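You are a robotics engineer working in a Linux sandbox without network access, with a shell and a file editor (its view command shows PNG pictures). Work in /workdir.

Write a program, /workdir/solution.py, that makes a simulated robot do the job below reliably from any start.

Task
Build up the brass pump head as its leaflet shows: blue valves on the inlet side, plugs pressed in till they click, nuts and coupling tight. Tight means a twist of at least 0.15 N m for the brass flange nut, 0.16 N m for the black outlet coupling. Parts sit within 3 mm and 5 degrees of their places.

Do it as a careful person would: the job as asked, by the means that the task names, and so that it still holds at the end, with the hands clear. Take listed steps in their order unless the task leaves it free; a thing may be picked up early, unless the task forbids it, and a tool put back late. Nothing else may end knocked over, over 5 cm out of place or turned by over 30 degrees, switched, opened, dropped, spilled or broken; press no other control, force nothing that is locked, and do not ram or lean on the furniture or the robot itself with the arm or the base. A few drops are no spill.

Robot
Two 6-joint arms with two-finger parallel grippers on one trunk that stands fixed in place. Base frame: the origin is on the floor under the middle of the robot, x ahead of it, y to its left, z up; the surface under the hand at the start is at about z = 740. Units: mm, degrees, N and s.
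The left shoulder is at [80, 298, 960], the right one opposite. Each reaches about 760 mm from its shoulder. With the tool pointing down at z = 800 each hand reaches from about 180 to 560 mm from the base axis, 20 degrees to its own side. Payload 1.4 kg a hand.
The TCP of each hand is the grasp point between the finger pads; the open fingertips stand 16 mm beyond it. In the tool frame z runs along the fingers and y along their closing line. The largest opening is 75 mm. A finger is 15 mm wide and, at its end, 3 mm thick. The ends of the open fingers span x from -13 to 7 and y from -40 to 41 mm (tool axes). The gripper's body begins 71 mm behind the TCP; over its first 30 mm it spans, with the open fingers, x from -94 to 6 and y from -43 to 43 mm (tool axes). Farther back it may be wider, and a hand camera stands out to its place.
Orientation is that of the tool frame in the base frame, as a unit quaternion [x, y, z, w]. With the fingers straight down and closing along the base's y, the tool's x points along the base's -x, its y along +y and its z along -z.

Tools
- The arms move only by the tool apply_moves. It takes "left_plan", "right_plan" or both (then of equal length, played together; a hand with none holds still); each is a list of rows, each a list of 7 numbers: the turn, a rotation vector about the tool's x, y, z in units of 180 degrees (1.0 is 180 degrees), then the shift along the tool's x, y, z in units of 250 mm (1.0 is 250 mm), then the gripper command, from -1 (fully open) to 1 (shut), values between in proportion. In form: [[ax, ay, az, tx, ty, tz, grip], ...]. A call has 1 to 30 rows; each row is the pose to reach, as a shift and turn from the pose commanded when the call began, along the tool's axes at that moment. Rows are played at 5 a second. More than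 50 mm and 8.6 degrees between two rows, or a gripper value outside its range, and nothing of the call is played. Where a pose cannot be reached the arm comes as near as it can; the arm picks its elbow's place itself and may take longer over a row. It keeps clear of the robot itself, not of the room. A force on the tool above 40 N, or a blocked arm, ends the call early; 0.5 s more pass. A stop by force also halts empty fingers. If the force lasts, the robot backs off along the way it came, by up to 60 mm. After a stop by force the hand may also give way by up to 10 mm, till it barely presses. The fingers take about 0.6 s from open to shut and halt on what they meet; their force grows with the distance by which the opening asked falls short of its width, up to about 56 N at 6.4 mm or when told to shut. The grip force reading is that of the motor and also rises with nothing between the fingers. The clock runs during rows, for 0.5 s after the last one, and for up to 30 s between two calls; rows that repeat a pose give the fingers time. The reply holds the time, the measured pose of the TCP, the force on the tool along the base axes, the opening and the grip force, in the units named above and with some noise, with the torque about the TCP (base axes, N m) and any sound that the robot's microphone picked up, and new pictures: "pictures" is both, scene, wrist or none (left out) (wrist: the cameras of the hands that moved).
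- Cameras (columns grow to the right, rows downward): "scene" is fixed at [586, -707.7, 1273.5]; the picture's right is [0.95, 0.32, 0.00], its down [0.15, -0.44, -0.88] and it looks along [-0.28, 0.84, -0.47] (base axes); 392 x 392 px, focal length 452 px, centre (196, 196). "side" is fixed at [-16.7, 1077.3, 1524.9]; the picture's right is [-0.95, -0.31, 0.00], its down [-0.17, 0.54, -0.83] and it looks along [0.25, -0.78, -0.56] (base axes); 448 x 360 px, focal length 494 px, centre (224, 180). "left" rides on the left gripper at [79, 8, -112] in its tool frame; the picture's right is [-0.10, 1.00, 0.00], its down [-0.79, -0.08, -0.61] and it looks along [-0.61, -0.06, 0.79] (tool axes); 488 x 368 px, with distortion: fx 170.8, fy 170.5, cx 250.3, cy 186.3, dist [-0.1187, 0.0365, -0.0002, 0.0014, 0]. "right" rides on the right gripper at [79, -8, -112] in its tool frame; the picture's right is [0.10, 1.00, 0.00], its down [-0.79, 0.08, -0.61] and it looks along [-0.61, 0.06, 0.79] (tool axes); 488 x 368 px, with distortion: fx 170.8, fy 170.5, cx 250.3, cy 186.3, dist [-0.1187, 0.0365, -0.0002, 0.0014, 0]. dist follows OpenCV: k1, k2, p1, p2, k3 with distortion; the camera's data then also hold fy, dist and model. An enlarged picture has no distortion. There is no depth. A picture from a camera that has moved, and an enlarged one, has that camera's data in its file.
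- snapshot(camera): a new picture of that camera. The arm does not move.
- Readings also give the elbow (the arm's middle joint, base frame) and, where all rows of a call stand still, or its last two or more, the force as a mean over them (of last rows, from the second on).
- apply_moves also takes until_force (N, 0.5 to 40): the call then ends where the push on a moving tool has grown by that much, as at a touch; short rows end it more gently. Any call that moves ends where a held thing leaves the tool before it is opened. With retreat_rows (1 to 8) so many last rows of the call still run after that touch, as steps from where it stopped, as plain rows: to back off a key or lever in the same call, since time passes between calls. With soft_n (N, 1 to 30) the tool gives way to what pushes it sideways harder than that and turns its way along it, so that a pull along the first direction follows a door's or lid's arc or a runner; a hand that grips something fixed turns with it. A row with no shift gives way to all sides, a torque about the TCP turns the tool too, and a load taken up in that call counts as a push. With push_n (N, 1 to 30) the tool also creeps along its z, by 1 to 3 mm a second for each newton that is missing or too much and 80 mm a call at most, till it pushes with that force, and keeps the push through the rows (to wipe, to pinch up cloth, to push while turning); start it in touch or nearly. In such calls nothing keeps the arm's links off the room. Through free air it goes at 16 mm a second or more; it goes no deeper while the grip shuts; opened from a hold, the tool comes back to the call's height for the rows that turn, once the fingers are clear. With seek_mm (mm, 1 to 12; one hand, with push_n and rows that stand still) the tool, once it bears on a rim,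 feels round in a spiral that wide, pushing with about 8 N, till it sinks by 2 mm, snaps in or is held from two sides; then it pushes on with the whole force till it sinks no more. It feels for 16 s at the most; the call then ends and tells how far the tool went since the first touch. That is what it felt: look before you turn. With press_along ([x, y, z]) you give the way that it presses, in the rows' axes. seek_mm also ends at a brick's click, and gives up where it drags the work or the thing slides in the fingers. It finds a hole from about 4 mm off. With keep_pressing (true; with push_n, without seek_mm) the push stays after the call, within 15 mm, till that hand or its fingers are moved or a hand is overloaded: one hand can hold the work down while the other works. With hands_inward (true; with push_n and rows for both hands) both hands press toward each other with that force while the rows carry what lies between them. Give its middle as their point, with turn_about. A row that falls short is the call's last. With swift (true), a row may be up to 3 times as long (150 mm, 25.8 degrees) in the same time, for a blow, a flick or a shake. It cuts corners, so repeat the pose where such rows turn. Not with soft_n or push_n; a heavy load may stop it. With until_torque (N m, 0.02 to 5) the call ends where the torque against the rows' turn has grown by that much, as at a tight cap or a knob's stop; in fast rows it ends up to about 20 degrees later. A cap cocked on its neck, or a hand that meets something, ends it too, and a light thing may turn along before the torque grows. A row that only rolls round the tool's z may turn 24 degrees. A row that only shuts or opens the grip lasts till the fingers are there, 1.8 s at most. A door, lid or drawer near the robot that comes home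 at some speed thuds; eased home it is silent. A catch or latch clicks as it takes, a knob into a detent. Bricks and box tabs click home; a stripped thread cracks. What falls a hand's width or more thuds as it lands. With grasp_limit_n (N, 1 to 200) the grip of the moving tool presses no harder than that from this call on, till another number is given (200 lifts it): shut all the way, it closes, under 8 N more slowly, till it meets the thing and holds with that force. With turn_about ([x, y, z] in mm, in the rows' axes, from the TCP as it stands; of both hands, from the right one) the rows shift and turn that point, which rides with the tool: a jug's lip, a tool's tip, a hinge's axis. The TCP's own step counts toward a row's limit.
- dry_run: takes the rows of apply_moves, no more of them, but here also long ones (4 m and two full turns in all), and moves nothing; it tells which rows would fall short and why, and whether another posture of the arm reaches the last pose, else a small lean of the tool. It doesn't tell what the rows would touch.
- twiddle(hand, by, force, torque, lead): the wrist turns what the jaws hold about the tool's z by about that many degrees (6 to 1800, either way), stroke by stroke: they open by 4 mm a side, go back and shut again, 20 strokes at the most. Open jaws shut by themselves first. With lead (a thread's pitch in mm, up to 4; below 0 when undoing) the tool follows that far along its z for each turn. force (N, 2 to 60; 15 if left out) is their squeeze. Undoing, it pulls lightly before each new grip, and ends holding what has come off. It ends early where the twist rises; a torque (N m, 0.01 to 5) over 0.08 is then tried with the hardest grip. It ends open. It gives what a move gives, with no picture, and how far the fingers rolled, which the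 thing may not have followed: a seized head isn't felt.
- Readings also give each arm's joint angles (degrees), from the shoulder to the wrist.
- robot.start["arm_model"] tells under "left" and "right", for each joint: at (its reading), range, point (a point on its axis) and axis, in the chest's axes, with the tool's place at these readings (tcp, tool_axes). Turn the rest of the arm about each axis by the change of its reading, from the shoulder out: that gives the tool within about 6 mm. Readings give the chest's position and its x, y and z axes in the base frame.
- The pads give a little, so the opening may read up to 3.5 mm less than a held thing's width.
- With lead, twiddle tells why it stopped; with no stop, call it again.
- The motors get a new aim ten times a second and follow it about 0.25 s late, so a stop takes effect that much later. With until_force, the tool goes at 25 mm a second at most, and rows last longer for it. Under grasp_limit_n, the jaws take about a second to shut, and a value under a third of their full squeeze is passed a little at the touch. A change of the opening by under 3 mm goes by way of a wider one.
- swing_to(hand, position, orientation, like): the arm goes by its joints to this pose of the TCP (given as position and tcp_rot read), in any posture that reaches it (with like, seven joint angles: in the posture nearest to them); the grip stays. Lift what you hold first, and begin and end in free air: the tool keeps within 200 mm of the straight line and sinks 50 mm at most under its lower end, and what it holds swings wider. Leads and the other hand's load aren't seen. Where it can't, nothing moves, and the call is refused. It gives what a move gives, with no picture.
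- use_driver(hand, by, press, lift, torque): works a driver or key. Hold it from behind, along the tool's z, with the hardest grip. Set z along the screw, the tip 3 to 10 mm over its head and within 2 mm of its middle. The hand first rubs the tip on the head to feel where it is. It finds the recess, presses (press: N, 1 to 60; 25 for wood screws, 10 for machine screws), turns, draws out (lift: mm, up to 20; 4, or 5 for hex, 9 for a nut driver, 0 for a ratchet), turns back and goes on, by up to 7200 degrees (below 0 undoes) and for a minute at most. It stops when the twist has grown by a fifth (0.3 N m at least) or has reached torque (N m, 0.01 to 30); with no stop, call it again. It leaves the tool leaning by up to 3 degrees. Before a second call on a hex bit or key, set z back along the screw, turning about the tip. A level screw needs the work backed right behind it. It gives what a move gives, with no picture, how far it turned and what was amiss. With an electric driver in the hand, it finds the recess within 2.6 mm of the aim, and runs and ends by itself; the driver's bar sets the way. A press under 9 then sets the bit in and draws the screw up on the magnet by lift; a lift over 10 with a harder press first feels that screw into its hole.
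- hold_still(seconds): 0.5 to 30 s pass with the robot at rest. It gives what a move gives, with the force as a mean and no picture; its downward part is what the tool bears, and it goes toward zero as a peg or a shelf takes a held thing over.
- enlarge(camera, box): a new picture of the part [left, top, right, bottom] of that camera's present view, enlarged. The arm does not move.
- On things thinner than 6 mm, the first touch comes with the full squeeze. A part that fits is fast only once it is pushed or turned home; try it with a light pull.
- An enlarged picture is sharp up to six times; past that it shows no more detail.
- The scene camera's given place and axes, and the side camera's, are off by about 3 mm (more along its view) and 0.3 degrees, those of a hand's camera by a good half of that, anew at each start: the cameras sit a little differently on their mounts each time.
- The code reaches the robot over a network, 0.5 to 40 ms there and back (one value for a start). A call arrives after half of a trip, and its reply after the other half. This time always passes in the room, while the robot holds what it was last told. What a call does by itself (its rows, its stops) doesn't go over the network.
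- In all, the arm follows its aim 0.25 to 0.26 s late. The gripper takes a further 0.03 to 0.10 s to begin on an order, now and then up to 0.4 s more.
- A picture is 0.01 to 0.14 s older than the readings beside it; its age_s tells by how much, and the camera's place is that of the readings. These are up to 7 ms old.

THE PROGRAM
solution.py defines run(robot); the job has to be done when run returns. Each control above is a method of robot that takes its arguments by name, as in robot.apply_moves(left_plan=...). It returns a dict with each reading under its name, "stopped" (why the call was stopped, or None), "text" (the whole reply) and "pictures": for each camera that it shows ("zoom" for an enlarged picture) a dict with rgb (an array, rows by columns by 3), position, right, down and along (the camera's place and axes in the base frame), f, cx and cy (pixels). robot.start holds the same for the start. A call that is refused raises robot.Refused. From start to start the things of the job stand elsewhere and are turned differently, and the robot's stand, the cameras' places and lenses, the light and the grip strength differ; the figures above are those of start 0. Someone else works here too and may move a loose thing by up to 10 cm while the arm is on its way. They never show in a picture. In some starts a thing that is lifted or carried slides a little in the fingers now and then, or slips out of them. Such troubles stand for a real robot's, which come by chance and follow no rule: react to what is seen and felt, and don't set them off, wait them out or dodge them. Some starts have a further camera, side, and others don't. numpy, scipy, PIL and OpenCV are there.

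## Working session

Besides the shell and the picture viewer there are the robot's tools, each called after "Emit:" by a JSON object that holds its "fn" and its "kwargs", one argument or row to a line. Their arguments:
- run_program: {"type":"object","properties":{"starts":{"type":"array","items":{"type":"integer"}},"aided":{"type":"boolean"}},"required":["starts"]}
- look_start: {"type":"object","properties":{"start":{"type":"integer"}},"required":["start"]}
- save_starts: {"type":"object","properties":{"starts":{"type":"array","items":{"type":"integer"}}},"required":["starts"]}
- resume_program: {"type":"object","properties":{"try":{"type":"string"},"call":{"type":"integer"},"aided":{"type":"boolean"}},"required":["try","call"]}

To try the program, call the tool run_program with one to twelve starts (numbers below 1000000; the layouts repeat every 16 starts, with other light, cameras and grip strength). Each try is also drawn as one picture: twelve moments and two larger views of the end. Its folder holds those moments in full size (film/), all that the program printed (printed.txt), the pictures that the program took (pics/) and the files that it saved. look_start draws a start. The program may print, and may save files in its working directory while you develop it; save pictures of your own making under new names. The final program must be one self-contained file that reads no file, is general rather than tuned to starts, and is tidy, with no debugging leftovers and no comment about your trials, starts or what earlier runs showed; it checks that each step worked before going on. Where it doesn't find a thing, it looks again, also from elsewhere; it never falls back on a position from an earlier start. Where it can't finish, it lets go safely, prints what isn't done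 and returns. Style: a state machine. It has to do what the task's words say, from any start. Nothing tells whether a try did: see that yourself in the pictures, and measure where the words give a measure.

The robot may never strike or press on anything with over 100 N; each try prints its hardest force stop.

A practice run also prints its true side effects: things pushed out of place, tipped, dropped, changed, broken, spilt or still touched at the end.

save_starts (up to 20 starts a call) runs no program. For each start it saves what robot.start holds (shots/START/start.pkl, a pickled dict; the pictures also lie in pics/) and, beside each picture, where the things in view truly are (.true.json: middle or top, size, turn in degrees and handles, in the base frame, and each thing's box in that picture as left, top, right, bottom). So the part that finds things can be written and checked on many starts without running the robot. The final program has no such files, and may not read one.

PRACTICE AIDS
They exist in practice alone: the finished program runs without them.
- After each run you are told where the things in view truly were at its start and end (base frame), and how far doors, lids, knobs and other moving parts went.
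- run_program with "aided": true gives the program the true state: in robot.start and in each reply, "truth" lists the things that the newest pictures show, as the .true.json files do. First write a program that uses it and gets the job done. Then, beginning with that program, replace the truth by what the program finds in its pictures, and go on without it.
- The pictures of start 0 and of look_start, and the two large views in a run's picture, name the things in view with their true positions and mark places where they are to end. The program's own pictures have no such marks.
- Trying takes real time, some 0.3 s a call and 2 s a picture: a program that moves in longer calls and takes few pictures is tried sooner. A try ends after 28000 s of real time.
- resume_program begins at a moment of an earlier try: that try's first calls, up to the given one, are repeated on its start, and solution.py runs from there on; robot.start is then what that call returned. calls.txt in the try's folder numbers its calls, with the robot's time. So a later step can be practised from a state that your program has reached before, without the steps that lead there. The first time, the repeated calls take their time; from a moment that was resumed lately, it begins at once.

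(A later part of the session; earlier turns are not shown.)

```bash
cd /workdir && cat src/f_parts.py src/g_bench.py
```

```text
# ----------------------------------------------------------------------------------------------
# The parts, the leaflet's steps, and telling one part from another
# ----------------------------------------------------------------------------------------------


@dataclass(eq=False)
class Kind:
    name: str
    shape: Shape
    stuffs: tuple    # what it mostly looks like
    width: float     # between the pads
    tip: float       # the fingertips stay this far above its base
    sides: int       # from how many directions it can be gripped
    rim: float       # height of its base over the mat where it meets the head,
    entered: float   # where it is safely in,
    seat: float      # and where it is home
    places: list
    twist: float = 0.0    # N m at which it is tight, if it is screwed on
    pitch: float = 0.0

    @property
    def widest(self):
        return np.ptp(self.shape.corners[:, 0])

    def load(self, held):
        """Balls round the part where the hand holds it."""
        radius = math.hypot(self.widest, self.shape.height) / 2
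        reach = Y * max(self.shape.corners[:, 1].max() - radius, 0)
        return ball_row(held @ (self.shape.middle - reach), held @ (self.shape.middle + reach),
                        1 + round(2 * reach[1] / radius), radius)


ROUND = 24
BLUE_VALVES = Kind("blue valve", BLUE_VALVE, (BLUE,), 14, 17, ROUND, 56, 43, 34, PORTS[:3])
RED_VALVES = Kind("red valve", RED_VALVE, (RED,), 14, 17, ROUND, 56, 43, 34, PORTS[3:])
PLUGS = Kind("plug", PLUG, (STEEL,), 28, 11, ROUND, 56, 52, 48, PORTS)
COVERS = Kind("cover", COVER, (STEEL, PLATE), 30, 0, 2, 88.5, 72, 68, [(-ROW_X, 0), (ROW_X, 0)])
NUTS = Kind("nut", NUT, (BRASS,), 19, 4.5, 6, 88.5, 84, 76, STUDS, 0.15, 1.25)
JETTERS = Kind("jetter", JETTER, (BRASS,), 16, 16, ROUND, 75.3, 66, 58, [OUTLET])
COUPLINGS = Kind("coupling", COUPLING, (STEEL,), 36, 12, ROUND, 75.3, 68, 61.5, [OUTLET], 0.16, 1.5)
KINDS = [BLUE_VALVES, RED_VALVES, PLUGS, COVERS, NUTS, JETTERS, COUPLINGS]    # in the leaflet's order


@dataclass(eq=False)
class Part:
    kind: Kind
    pose: Pose
    score: float = 1.0

    @property
    def middle(self):
        return self.pose @ self.kind.shape.middle

    @property
    def lying(self):
        return abs(self.pose.up[2]) < 0.5 and self.kind is not COVERS

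    @property
    def heading(self):
        axis = self.pose.up if self.lying else self.pose.R[:, 0]
        return math.atan2(axis[1], axis[0])

    def doubt(self, shift, angle):
        """Covariance of a part at rest whose place is unsure by shift and whose heading by angle."""
        pivot = Pose(self.middle) @ spin(Z, self.heading)
        if self.kind is COVERS:
            return spread_about(self.pose, pivot, [shift, shift, 1.5], [0.7, 0.7 + self.pose.tilt / (4 * DEG), angle])
        if self.lying:
            return spread_about(self.pose, pivot, [shift, shift, 1], [10, 4, angle])
        return spread([shift, shift, 0.3], [0.1, 0.1, angle if self.kind is NUTS else 1])


def resting_parts(kind, point, heading):
    """The ways in which a part may rest at a point, each with a handicap for being less usual."""
    if kind is COVERS:
        for height, axis, tilt in ((16, X, 0), (4, X, 0), (12, Y, -30), (12, Y, 30), (13, X, -5), (13, X, 5)):
            place = Pose([*point[:2], MAT_Z + height]) @ spin(Z, heading) @ spin(axis, tilt * DEG)
            yield Part(kind, place @ Pose(-kind.shape.middle)), 0.02 * (tilt != 0)
        return
    for yaw, tilt, handicap in [(0, 0, 0), (0, 180, 0.05)] + [(yaw, 90, 0.04) for yaw in range(0, 360, 60)]:
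        pose = Pose(point) @ spin(Z, yaw * DEG) @ spin(Y, tilt * DEG) @ Pose(-kind.shape.middle)
        yield Part(kind, pose.shifted(Z * (MAT_Z - (pose @ kind.shape.corners)[:, 2].min()))), handicap


def match(view, part, shift, angle):
    """The part moved onto its picture, with a score of how well its colours and edges suit."""
    shape, prior, covariance = part.kind.shape, view.pose.inv @ part.pose, part.doubt(shift, angle)
    fit = fit_edges(view, shape, fit_colours(view, shape, prior, covariance, 5, 80)[0], prior, covariance)
    colours = colour_scores(view, fit.pose, np.zeros((1, 6)), *probes(view, shape, fit.pose))[0]
    return Part(part.kind, view.pose @ fit.pose, (colours + fit.support) / 2 * (fit.count >= 40))


def identify(view, point, heading, kinds):
    """The part that best explains what a picture shows at a point."""
    rated = [(match(view, part, 6, 25 if kind is not COVERS else 5), handicap)
             for kind in kinds for part, handicap in resting_parts(kind, point, heading)]
    return max(rated, key=lambda pair: pair[0].score - pair[1])[0]
# ----------------------------------------------------------------------------------------------
# The bench: the head as built so far, the loose parts, and a map of where the mat is clear
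# ----------------------------------------------------------------------------------------------

CELL = 2.0
LIKELY = 0.56    # the score from which a part is believed in


def level_grid(xs, ys, z):
    return np.stack(np.meshgrid(xs, ys, z), -1)[:, :, 0]


GRID = level_grid(np.arange(-400, 400, CELL), np.arange(-500, 500, CELL), 0.0)


def morph(mask, operation, radius):
    disc = cv2.getStructuringElement(cv2.MORPH_ELLIPSE, (2 * round(radius / CELL) + 1,) * 2)
    return cv2.morphologyEx(mask.astype(np.uint8), operation, disc) > 0


def signed_distance(mask):
    outside, inside = (cv2.distanceTransform(m.astype(np.uint8), cv2.DIST_L2, 5) for m in (~mask, mask))
    return CELL * np.clip(outside - inside, -500, 500)


def find_head(robot, camera):
    """The head's pose from the brass that a camera sees; None if it doesn't show there."""
    lens = robot.snapshot(camera=camera)["pictures"][camera]
    view = View(robot.enlarge(camera=camera, box=[0, 0, *lens["rgb"].shape[1::-1]])["pictures"]["zoom"])
    cells = level_grid(np.arange(200, 800, 4.0), np.arange(-500, 500, 4.0), MAT_Z + 40)
    row, column, shown = view.index(view.pixels(view.pose.inv @ cells))
    brass = cv2.GaussianBlur(view.stuff[row, column, BRASS] * shown, (0, 0), 12, borderType=cv2.BORDER_CONSTANT)
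    for _ in range(3):
        peak = cells.reshape(-1, 3)[brass.argmax()]
        brass[norm(cells - peak, axis=2) < 120] = 0
        frame = picture_box(lens, camera_pose(lens).inv @ ball(peak, 190))
        if frame is None:
            continue
        view = View(robot.enlarge(camera=camera, box=frame)["pictures"]["zoom"])
        guesses = (Pose(peak - 40 * Z) @ spin(Z, yaw * DEG) for yaw in range(0, 360, 40))
        fit = max((fit_shape(view, HEAD, *view.expect(guess, spread([20, 20, 0.1], [0.05, 0.05, 15])))
                   for guess in guesses), key=lambda f: f.support)
        if fit.support > 0.62:
            head = view.pose @ fit.pose
            return Pose([*head.p[:2], MAT_Z]) @ spin(Z, head.yaw)
    return None


class Bench:
    def __init__(self, head):
        self.head, self.built, self.parts = head, HEAD, []
        self.clear = (head @ GRID)[..., 0] < STAND_FRONT + 20
        self.to_low = self.to_tall = signed_distance(np.zeros_like(self.clear))

    def seat(self, kind, place):
        return self.head @ Pose([*place, kind.seat])

    def build_in(self, kind, place):
        self.built = Shape(self.built.solids + [s.moved(np.r_[place, kind.seat]) for s in kind.shape.solids])

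    def things(self, but=None):
        return [(STAND, Pose()), (self.built, self.head)] + [(p.kind.shape, p.pose) for p in self.parts if p is not but]

    def sight(self, arm, view):
        """Calibrates the arm on the head as its picture shows it; tells whether that worked."""
        if view is None:
            return False
        fit = fit_shape(view, self.built, *view.expect(self.head, spread(0.05, 0.02)))
        if fit.support < 0.52 or fit.count < 150:
            return False
        arm.learn(view, fit, self.head)
        return True

    def close_view(self, arm, point, radius):
        """An enlarged picture round a point, without what the robot's own stand hides."""
        view = arm.look(ball(point, radius), 60)
        if view is not None:
            ahead = [(x, point[1] + y, 857) for x in (STAND_FRONT - 60, STAND_FRONT) for y in range(-200, 201, 20)]
            ahead = view.pose.inv @ np.array(ahead)
            ahead = ahead[unit(ahead)[:, 2] > 0.2]
            if len(ahead) > 2:
                view.hide(ahead, 0.0)
        return view

    def inspect(self, arm, point, heading, kinds):
        """Looks closely at a point and notes the part that lies there, if any."""
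        view = self.close_view(arm, point, 115 if COVERS in kinds else 42)
        part = view and identify(view, point, heading, kinds)
        if not part or part.score < LIKELY:
            return None
        self.parts = [other for other in self.parts if norm(other.middle - part.middle) > 16] + [part]
        return part

    def _covered(self, view, things):
        """The cells that these things hide in a picture."""
        mask, eye = np.zeros(GRID.shape[:2], np.uint8), self.head.inv @ view.pose.p
        for shape, pose in things:
            for solid in shape.solids:
                corners = self.head.inv @ pose @ solid.corners
                if corners[:, 2].max() < eye[2] - 10:
                    cells = (eye + (corners - eye) * eye[2] / (eye[2] - corners[:, 2:]) - GRID[0, 0]) / CELL
                    cv2.fillConvexPoly(mask, cv2.convexHull(np.rint(cells[:, :2]).astype(np.int32)), 1)
        return morph(mask, cv2.MORPH_DILATE, 4)

    def _gone(self, view, part):
        points, stuff = probes(view, part.kind.shape, view.pose.inv @ part.pose, 200)
        row, column, shown = view.index(view.pixels(view.pose.inv @ part.pose @ points[(stuff != MAT) & (stuff != ANY)]))
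        return (view.stuff[row, column, MAT] * shown).sum() > 0.6 * len(shown)

    def scan(self, arm, centre, radius):
        """Brings the parts and the map up to date round a point."""
        view = self.close_view(arm, centre, radius)
        if view is None:
            return
        self.parts = [p for p in self.parts if norm(p.middle - centre) > radius or not self._gone(view, p)]
        cells = self.head @ GRID
        row, column, shown = view.index(view.pixels(view.pose.inv @ cells))
        stuff = view.stuff[row, column]
        mat = shown & (stuff[..., MAT] > 0.5)
        odd = shown & ~mat & ~self._covered(view, self.things())
        odd &= ~morph(morph(odd, cv2.MORPH_ERODE, 35), cv2.MORPH_DILATE, 39) & (stuff[..., WOOD] < 0.5)
        count, labels = cv2.connectedComponents(morph(odd, cv2.MORPH_OPEN, 4).astype(np.uint8))
        for blob in (labels == k for k in range(1, count)):
            middle, size, angle = cv2.minAreaRect(cells[blob][:, :2].astype(np.float32))
            point = view.on_level(view.pixels(view.pose.inv @ np.r_[middle, MAT_Z]), MAT_Z + 11)
            look = stuff[blob].mean(0)
            kinds = [k for k in KINDS if (k is COVERS) == (max(size) > 110) and look[list(k.stuffs)].sum() > 0.15]
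            if kinds and blob.sum() > 24 and norm(point - centre) < radius:
                self.inspect(arm, point, (angle + 90 * (size[0] > size[1])) * DEG, kinds)
        self.clear |= mat | self._covered(view, self.things()[1:])

    def chart(self):
        """Whatever isn't clear is taken for low clutter, or for a tall, sloping thing where it is wide."""
        tall = morph(morph(~self.clear, cv2.MORPH_OPEN, 35), cv2.MORPH_DILATE, 16) & ~self.clear
        self.to_tall = signed_distance(morph(tall, cv2.MORPH_CLOSE, 25))
        self.to_low = signed_distance(morph(~self.clear, cv2.MORPH_OPEN, 2))

    def clutter(self, points):
        """How far the low and the tall clutter are from points, seen from above."""
        at = np.rint((self.head.inv @ points - GRID[0, 0])[..., 1::-1] / CELL).astype(int)
        at = tuple(np.moveaxis(np.clip(at, 0, np.array(GRID.shape[:2]) - 1), -1, 0))
        return self.to_low[at], self.to_tall[at]

    def gaps(self, centres, radii, but=None):
        """How far each ball of a stack of clouds is from known things, from clutter and from the mat."""
        flat, sizes = centres.reshape(-1, 3), np.tile(radii, len(centres))
        known = np.min([shape.gaps(pose.inv @ flat, sizes) for shape, pose in self.things(but)], 0)
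        height = centres[..., 2] - MAT_Z
        low, tall = self.clutter(centres)
        clutter = np.minimum(np.maximum(low, height - 14), np.maximum(0.85 * tall + 0.53 * height, height - 170))
        return known.reshape(height.shape), np.minimum(clutter - radii, FAR), height - radii
```

```bash
cd /workdir && cat src/h_plan.py src/i_skills.py
```

```text
# ----------------------------------------------------------------------------------------------
# Planning: poses of the tool are tried by the hundred, and rated for reach and room
# ----------------------------------------------------------------------------------------------

PAD = Pose((0, 0, TIP - 5))    # the point between the fingertips that is put on a part
HOVER = 45.0
LEANS = np.array([-36, -24, -12, 0, 10, 20, 30, 40, 50]) * DEG
LIFT = np.array([0, -1, 0, 1, 0, 0])


def tool_turn(heading, lean, side=0.0):
    """The fingers point down, but for a lean towards the heading and one across it."""
    return spin(Z, heading) @ spin(X, side + 0 * lean) @ spin(Y, math.pi - lean)


def dip(lean):
    """How far the fingertips reach below the pad's point."""
    return 7 * abs(np.sin(lean)) + 5 * np.cos(lean)


def upright_grip(kind, heading, lean):
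    """The tool's pose on an upright part, counted from the middle of its base."""
    return Pose(np.multiply.outer(kind.tip + dip(lean), Z)) @ tool_turn(heading, lean) @ PAD.inv


def grips(part):
    """Poses in which the tool can take a part, with a cost for each."""
    kind = part.kind
    if kind is COVERS:
        heading, lean, side, along = combinations(part.heading + np.array([-90, 90]) * DEG, LEANS[2:],
                                                  np.arange(-20, 21, 5) * DEG, (-30, 0, 30))
        turned, pads = tool_turn(heading, lean, side), part.pose @ (kind.shape.middle + np.outer(along, Y))
        askew = np.arcsin(abs(turned.R[:, :, 1] @ part.pose.up))
        short = np.maximum(MAT_Z + 1 + dip(lean) + 22 * abs(np.sin(side)) - pads[:, 2], 0)
        bite = dip(lean) + 4 - short - 15 * np.sin(askew)
        cost = abs(lean) + 8 * askew + abs(along) / 30 + np.maximum(6 - bite, 0)
        return Pose(pads) @ turned @ Pose(np.outer(-short, Z)) @ PAD.inv, cost
    sides = 2 if part.lying else kind.sides
    heading, lean = combinations(part.heading * (sides != ROUND) + np.arange(sides) * 2 * math.pi / sides, LEANS)
    if part.lying:
        point = part.pose @ (Z * min(kind.tip + 7, kind.shape.height - 4))
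        height = np.maximum(point[2], MAT_Z + 2 + dip(lean))
    else:
        point, upright = part.middle, part.pose.up[2] > 0
        height = point[2] - kind.shape.middle[2] + dip(lean) + (kind.tip if upright else max(3, kind.shape.height - 17))
    return Pose(point * (X + Y) + np.outer(height, Z)) @ tool_turn(heading, lean) @ PAD.inv, abs(lean)


def posture_cost(q):
    """Grows towards the ends of the joints' ranges, and above all as the arm comes straight."""
    cost = (2 * np.exp(-slack(q).clip(0) / (6 * DEG)) + 3 * np.exp((35 * DEG - q[..., ELBOW]) / (12 * DEG))
            + q[..., SIDE] ** 2)
    return np.where((slack(q) > 2.5 * DEG) & (q[..., ELBOW] > 33 * DEG), cost, np.inf)


def rate(bench, arm, tools, opening, rises, but=None):
    """The cost of each pose in a stack, also at some heights above it; inf where it can't be had."""
    q = np.array([arm.calibration.joints(tools.shifted(rise * Z)) for rise in rises])
    cost = posture_cost(q).max(0)
    for level in q:
        k = np.flatnonzero(np.isfinite(cost))
        if len(k):
            centres, radii = arm_balls(arm, level[k], opening)
            known, clutter, mat = bench.gaps(centres, radii, but)
            nearest = np.minimum(np.minimum(known, clutter).clip(-5), np.where(radii > 4, mat, FAR).clip(0))
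            cost[k] += (np.sqrt(radii) * np.exp(-nearest / (2 + radii / 8))).sum(1) / 3
            cost[k[(np.minimum(known, mat) < 0.3 + radii / 8).any(1)]] = np.inf
    return cost


def best_landing(bench, arm, kind, held, goals, rise):
    """Of the poses that bring a held part to one of the goals, the best and its cost."""
    tools = goals @ held.inv
    cost = rate(bench, arm, tools, kind.width + 10, (0, rise / 2, rise))
    cost += 0.2 * abs(arm.calibration.joints(tools)[:, ROLL]) + 0.5 * np.arccos(-tools.up[:, 2].clip(-1, 1))
    return tools[cost.argmin()], cost.min()


def best_seating(bench, arm, kind, held, place):
    sides = 2 if kind is COVERS else ROUND
    goals = bench.seat(kind, place) @ spin(Z, np.arange(sides) * 2 * math.pi / sides)
    deepest = kind.seat if kind is PLUGS else kind.entered
    tool, cost = best_landing(bench, arm, kind, held, goals.shifted((deepest - kind.seat) * Z), kind.rim - deepest + 35)
    return tool.shifted((kind.seat - deepest) * Z), cost


@dataclass
class Plan:
    arm: Arm
    part: Part
    tool: Pose
    opening: float
    cost: float


def plan_pick(bench, arms, part, onward):
    """The best way to take a part, where onward(arm, held) is the cost of what follows; or None."""
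    opening, plans = max(part.kind.width, part.kind.widest - 4) + 13, []
    tools, own_cost = grips(part)
    for arm in arms:
        cost = own_cost + rate(bench, arm, tools, opening, (0, 15, HOVER), part)
        cost += 0.5 * np.sqrt(abs(arm.calibration.joints(tools.shifted(HOVER * Z)) - arm.q).max(1))
        tried = set()
        for k in np.argsort(cost)[:np.isfinite(cost).sum()]:
            held = tools[k].inv @ part.pose
            hold = tuple(np.round(held.up, 1))
            if hold not in tried and all(cost[k] < plan.cost for plan in plans):
                tried.add(hold)
                plans.append(Plan(arm, part, tools[k], opening, cost[k] + onward(arm, held)))
    return min((plan for plan in plans if math.isfinite(plan.cost)), key=lambda plan: plan.cost, default=None)


def plan_strokes(bench, arms, kind, place):
    """The arm, the lean and the first and last heading for the longest clockwise strokes on a part."""
    step, options = 5 * DEG, []
    for arm in arms:
        base = bench.seat(kind, place).p
        outward = math.atan2(*(base - arm.chain.foot)[1::-1])
        headings = outward + np.arange(26, -27, -1) * step
        for lean in LEANS[LEANS >= 0]:
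            tools = Pose(base) @ upright_grip(kind, headings, lean + 0 * headings)
            cost = rate(bench, arm, tools, kind.widest + 9, (0, kind.entered - kind.seat, 30))
            for length in (6, 12, 18, 24, 36) if kind.sides == ROUND else (12, 24, 36):
                spans = np.lib.stride_tricks.sliding_window_view(cost, length + 1).mean(1)
                first = spans.argmin()
                options.append((spans[first] + 2 * lean + 40 / length + 0.3 * arm.resting,
                                arm, lean, headings[first], headings[first + length]))
    cost, *best = min(options, key=lambda option: option[0])
    if not math.isfinite(cost):
        raise Mishap(f"there is no room to turn the {kind.name}")
    return best


def lookout(bench, arm, point):
    """The cost and the posture of looking down on a point of the mat from well above all things."""
    heading, lean = combinations(np.arange(-90, 91, 15) * DEG, np.arange(-10, 51, 5) * DEG)
    outward = math.atan2(*(point - arm.chain.foot)[1::-1])
    tools = Pose(point) @ tool_turn(outward + heading, lean) @ Pose(np.outer(-215 / np.cos(lean), Z) - 20 * X)
    cost = rate(bench, arm, tools, OPEN, (0,)) / 4 + abs(lean) + 0.2 * abs(heading)
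    return cost.min(), arm.calibration.joints(tools[cost.argmin()])


def travel(bench, arm, goal, load=NO_LOAD):
    """Goes to a posture over the lowest arch that keeps clear."""
    share = np.linspace(0, 1, 41)[:, None]
    direct = arm.q + (goal - arm.q) * share ** 2 * (3 - 2 * share)
    best, least = None, -6.0
    for lift in np.array([0, 3, 6, 10, 15, 20, 27, 35, 45]) * DEG:
        path = np.clip(direct + lift * LIFT * np.sin(math.pi * share).clip(0) ** 0.7, LOWEST + 2 * DEG, HIGHEST - 2 * DEG)
        gaps = np.min(bench.gaps(*arm_balls(arm, path, max(arm.width, arm.opening), load)), 0)
        spare = (gaps - np.minimum(np.minimum(gaps[0] + 80 * share, gaps[-1] + 80 - 80 * share) - 4, 16)).min()
        if spare > least:
            best, least = path, spare
        if spare >= 0:
            break
    if best is None:
        raise Mishap(f"the {arm.side} arm finds no clear way")
    arm.follow(best, rest=1)
# ----------------------------------------------------------------------------------------------
# Fine work with soft, sticky joints
# ----------------------------------------------------------------------------------------------


def landing_error(arm, held, goal, span):
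    """By how much a held part would miss its goal if the shoulder alone lowered it.

    Gives the miss in x, in y and by its heading at the distance span, and how it changes with each joint.
    """
    part = arm.tool @ held
    jacobian = arm.chain.jacobian(arm.q, held.p)
    sinking = np.eye(3) - np.outer(jacobian[:3, SHOULDER], Z) / jacobian[2, SHOULDER]
    return (np.r_[(sinking @ (part.p - goal.p))[:2], span * wrap(part.yaw - goal.yaw, math.pi)],
            np.r_[(sinking @ jacobian[:3])[:2], span * jacobian[5:]])


def trim(arm, held, goal, span, tolerance):
    """Steers a held part over its goal with the wrist.

    A joint that has come to rest jumps when it is nudged, so each one backs off and comes up anew.
    """
    joints = np.array([PITCH, SIDE, ROLL] if span else [PITCH, SIDE])
    lead = np.where(abs(arm.aim - arm.q - BALANCE) > 0.45 * FRICTION, arm.aim - arm.q, BALANCE + 0.8 * FRICTION)
    for _ in range(5):
        miss, change = landing_error(arm, held, goal, span)
        note("  trim", miss, np.degrees(arm.aim - arm.q))
        if norm(miss) < tolerance:
            return
        step = np.zeros(6)
        step[joints] = -np.linalg.lstsq(change[:, joints], miss, rcond=None)[0]
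        moved = abs(step) * norm(change, axis=0) > 0.5 * tolerance
        aim = np.where(moved, arm.q + step + lead, arm.eased)
        back = moved * (2 * (lead - BALANCE) + np.sign(lead - BALANCE) * (abs(step) + 1.0 * DEG))
        arm.play(aim - np.outer([1, 1, 0.3, 0.15, 0, 0], back))
        lead = np.where(moved, arm.aim - arm.q, lead)


def sink(arm, point, depth):
    """Lowers a point of the tool by the shoulder alone, or raises it, while friction holds the rest."""
    start = arm.eased
    start[SHOULDER] = arm.q[SHOULDER] + BALANCE[SHOULDER] + math.copysign(FRICTION[SHOULDER], depth)
    end = start.copy()
    end[SHOULDER] -= depth / arm.chain.jacobian(arm.q, point)[2, SHOULDER]
    arm.play(start + np.outer([0, 0.3, 0.6, 0.85, 1, 1], end - start))


def stroke(arm, pivot, angle, descent, **options):
    """Turns the tool clockwise about the upright through pivot, bearing down lightly as it descends."""
    share = np.linspace(0, 1, math.ceil(angle / (7.5 * DEG)) + 1)
    tools = Pose(pivot - np.outer(share * descent, Z)) @ spin(Z, -share * angle) @ Pose(-pivot) @ arm.tool
    path, point = arm.calibration.joints(tools), arm.tool.inv @ pivot
    ways = np.clip(np.gradient(path, axis=0) / (0.15 * DEG), -1, 1) * (np.arange(6) != SHOULDER)
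    return arm.play([arm.bearing_down(q, point, 1.5) + FRICTION * way for q, way in zip(path, ways)], **options)
```

```bash
cd /workdir && cat src/z_main.py
```

```text
# ----------------------------------------------------------------------------------------------
# The job as a state machine: each state's method does its work and names the next state
# ----------------------------------------------------------------------------------------------


class State(Enum):
    FIND_HEAD = auto()
    SURVEY = auto()
    CHOOSE = auto()
    APPROACH = auto()
    GRASP = auto()
    ALIGN = auto()
    INSERT = auto()
    PRESS = auto()
    RELEASE = auto()
    SCREW = auto()
    CHECK = auto()
    RECOVER = auto()
    FINISH = auto()


class Job:
    def __init__(self, robot):
        self.robot = robot
        self.arms = [Arm(robot, "left"), Arm(robot, "right")]
        self.steps = [(kind, place) for kind in KINDS for place in kind.places]
        self.bench = self.plan = self.held = None
        self.mishaps = self.surveys = self.approaches = 0

    @property
    def kind(self):
        return self.steps[0][0]

    @property
    def seat(self):
        return self.bench.seat(*self.steps[0])

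    @property
    def height(self):
        """Of the held part's base over the mat."""
        return (self.arm.tool @ self.held).p[2] - MAT_Z

    def use(self, arm):
        if arm is not self.arm:
            travel(self.bench, self.arm, self.arm.rest)
        self.arm = arm

    def go_to(self, tool):
        load = NO_LOAD if self.held is None else self.kind.load(self.held)
        travel(self.bench, self.arm, self.arm.calibration.joints(tool), load)

    def rise(self, height):
        self.arm.glide(self.arm.tool.shifted(height * Z))

    def plan_for(self, part):
        kind, place = self.steps[0]
        return plan_pick(self.bench, self.arms, part, lambda arm, held: best_seating(self.bench, arm, kind, held, place)[1])

    def watch_work(self):
        """Looks how the part sits in the fingers and where the head is behind it."""
        arm, shape = self.arm, self.kind.shape
        rim = self.seat.p + (self.kind.rim - self.kind.seat) * Z
        view = arm.look(np.r_[ball(rim, 60), ball(arm.tool @ self.held @ shape.middle, shape.radius + 8)])
        prior = arm.mount.inv @ self.held
        fit = fit_edges(view, shape, prior, prior, spread_about(self.held, PAD, 0.6, [0.5, 0.7, 0.5]))
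        slid = fit_shape(view, shape, prior, spread_about(self.held, PAD, [3, 0.6, 3], [0.7, 6, 0.7]))
        note("  held", fit.support, twdeg(prior.twist_to(fit.pose)), "slid", slid.support, twdeg(prior.twist_to(slid.pose)))
        if slid.support > fit.support + 0.06:
            fit = slid
        self.held = arm.mount @ fit.pose
        view.hide(fit.pose @ shape.corners, 1.5)
        return self.bench.sight(arm, view)

    def find_head(self):
        for camera in sorted(self.robot.start["pictures"], key=lambda name: name in ("left", "right")):
            head = find_head(self.robot, camera)
            if head is not None:
                self.bench = Bench(head)
                break
        for arm in self.arms:
            arm.follow([arm.rest])
            arm.anchor()
        if self.bench is None:
            raise Mishap("the pump head wasn't found")
        return State.SURVEY

    def survey(self):
        self.surveys += 1
        points = self.bench.head @ np.array([(x, side * y, 0) for side in (-1, 1)
                                             for x, y in ((-140, 90), (130, 90), (130, 265), (-140, 265))])
        costs = np.array([[lookout(self.bench, arm, point)[0] + norm(point - arm.chain.foot) / 2000
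                           for point in points] for arm in self.arms])
        for k in (1, 0):
            self.use(self.arms[k])
            self.arm.opening = OPEN
            for point in points[(costs.argmin(0) == k) & np.isfinite(costs[k])]:
                travel(self.bench, self.arm, lookout(self.bench, self.arm, point)[1])
                self.bench.sight(self.arm, self.arm.look(self.bench.head @ HEAD.corners))
                self.bench.scan(self.arm, point, 190)
        self.bench.chart()
        return State.CHOOSE

    def choose(self):
        if not self.steps:
            return State.FINISH
        self.approaches = 0
        parts = [part for part in self.bench.parts if part.kind is self.kind]
        for part in sorted(parts, key=lambda p: norm(p.middle - self.seat.p) + 1000 * p.pose.tilt):
            self.plan = self.plan_for(part)
            if self.plan:
                return State.APPROACH
        if self.surveys >= 2:
            return State.FINISH
        return State.SURVEY

    def approach(self):
        plan, part = self.plan, self.plan.part
        self.use(plan.arm)
        self.arm.opening = plan.opening
        hover = plan.tool.shifted(HOVER * Z)
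        for out in (0, 25, 50, 75):
            eye = hover @ self.arm.mount.p + out * X
            if np.isinf(STAND.cast(eye, unit(part.pose @ part.kind.shape.corners - 10 * X - eye))[0]).all():
                break
        self.go_to(hover.shifted(out * (X + 0.5 * Z)))
        self.bench.scan(self.arm, part.middle, 100)
        self.bench.parts = [other for other in self.bench.parts if other is not part]
        alike = [kind for kind in KINDS if kind.stuffs == self.kind.stuffs]
        part = self.bench.inspect(self.arm, part.middle, part.heading, alike)
        self.plan = part and part.kind is self.kind and self.plan_for(part)
        if not self.plan:
            raise Mishap(f"the {self.kind.name} doesn't lie as it did")
        self.approaches += 1
        moved = self.plan.arm is not self.arm or norm(plan.tool.twist_to(self.plan.tool)[3:]) > 35 * DEG
        return State.APPROACH if moved and self.approaches < 3 else State.GRASP

    def grasp(self):
        plan, kind = self.plan, self.kind
        self.use(plan.arm)
        arm = self.arm
        arm.opening = plan.opening
        off = arm.tool.twist_to(plan.tool.shifted(HOVER * Z))
        if norm(off[:3]) > 5 or norm(off[3:]) > 5 * DEG:
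            self.go_to(plan.tool.shifted(HOVER * Z))
        arm.glide(plan.tool, 0.15, rest=1)
        note("  down", arm.tool.p - plan.tool.p)
        arm.grip(0)
        if not kind.width - 4.5 < arm.width < kind.widest + 2:
            raise Mishap(f"the fingers didn't close on the {kind.name}")
        held = arm.tool.inv @ plan.part.pose
        self.held = held.shifted(-Y * (held @ kind.shape.middle)[1])
        self.bench.parts.remove(plan.part)
        self.rise(HOVER)
        return State.ALIGN

    def align(self):
        kind, place = self.steps[0]
        for height in (30, 6):
            tool, cost = best_seating(self.bench, self.arm, kind, self.held, place)
            if not math.isfinite(cost):
                raise Mishap(f"the {kind.name} can't be put in as it is held")
            if height == 30:
                self.go_to(tool.shifted((kind.rim - kind.seat + height) * Z))
            else:
                part = self.arm.tool @ self.held
                yaw = part.yaw - wrap(part.yaw - self.seat.yaw, math.pi) * (kind is COVERS)
                self.arm.glide(Pose(self.seat.p + (kind.rim - kind.seat + height) * Z) @ spin(Z, yaw) @ self.held.inv, 0.15, rest=1)
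            if not self.watch_work():
                raise Mishap("the head doesn't show behind the part")
        return State.INSERT

    def insert(self):
        arm, kind = self.arm, self.kind
        rim = self.seat.shifted((kind.rim - kind.seat) * Z)
        for offset in np.r_[np.zeros((2, 3)), 1.0 * ring(6), 2.0 * ring(10)]:
            trim(arm, self.held, rim.shifted(offset), STUD_Y * (kind is COVERS), 0.5)
            sink(arm, self.held.p, self.height - kind.rim + 7)
            note("  peck", offset[:2], (arm.tool @ self.held).p - rim.p, np.degrees((arm.tool @ self.held).up[:2]),
                 STUD_Y * wrap((arm.tool @ self.held).yaw - rim.yaw, math.pi) * (kind is COVERS), "lead", np.degrees(arm.aim - arm.q))
            if self.height < kind.rim - 3:
                if kind is PLUGS:
                    return State.PRESS
                arm.glide(arm.tool.shifted((kind.entered - 2 - self.height) * Z), 0.1)
                note("  in", (arm.tool @ self.held).p - rim.p, arm.force)
                if self.height < kind.entered + 2:
                    return State.RELEASE
            self.watch_work()
            sink(arm, self.held.p, self.height - kind.rim - 5)
        raise Mishap(f"the {kind.name} doesn't go in")

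    def press(self):
        arm = self.arm
        for force in (4, 7, 10, 13, 16, 19):
            arm.play(np.linspace(arm.aim, arm.bearing_down(arm.q, self.held.p, force), 4)[1:])
            note("  press", force, self.height, arm.heard)
            if "snap" in arm.heard:
                break
        arm.heard = ""
        arm.play(np.linspace(arm.aim, arm.eased, 4)[1:])
        return State.RELEASE

    def release(self):
        self.last = self.arm.tool @ self.held
        self.arm.grip(self.kind.width + 10)
        self.held = None
        self.rise(35)
        return State.CHECK

    def see_seated(self, low, high, yaw):
        kind = self.kind
        view = self.arm.look(ball(self.seat @ kind.shape.middle, max(55, kind.shape.radius + 10)))
        self.bench.sight(self.arm, view)
        view.screens.append((self.bench.built, self.bench.head))
        places = [view.pose.inv @ Pose(self.seat.p + (z - kind.seat) * Z) @ spin(Z, yaw) for z in np.arange(low, high + 1, 2)]
        fit = max((fit_edges(view, kind.shape, place, place, spread([0.3, 0.3, 2], [0.3, 0.3, 15 if kind is NUTS else 0.3]))
                   for place in places), key=lambda fit: fit.support)
        pose = view.pose @ fit.pose
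        note("  seated", fit.support, fit.count, (self.seat.inv @ pose).p, np.degrees(pose.yaw), np.degrees(wrap(pose.yaw - yaw)))
        return pose

    def check(self):
        kind = self.kind
        self.last = self.see_seated(kind.seat, kind.entered + 4, self.last.yaw)
        if kind.twist:
            return State.SCREW
        self.bench.build_in(*self.steps.pop(0))
        self.surveys = self.mishaps = 0
        return State.CHOOSE

    def screw(self):
        return State.FINISH

    def recover(self):
        return State.FINISH

    def finish(self):
        for kind, place in self.steps[:1]:
            print(f"not done: {kind.name} at {place}")
        return None


def run(robot):
    job, state = Job(robot), State.FIND_HEAD
    while state is not None:
        try:
            state = getattr(job, state.name.lower())()
        except (Mishap, robot.Refused) as trouble:
            print(f"{state.name}: {trouble}")
            state = None if state is State.FINISH else State.RECOVER
```

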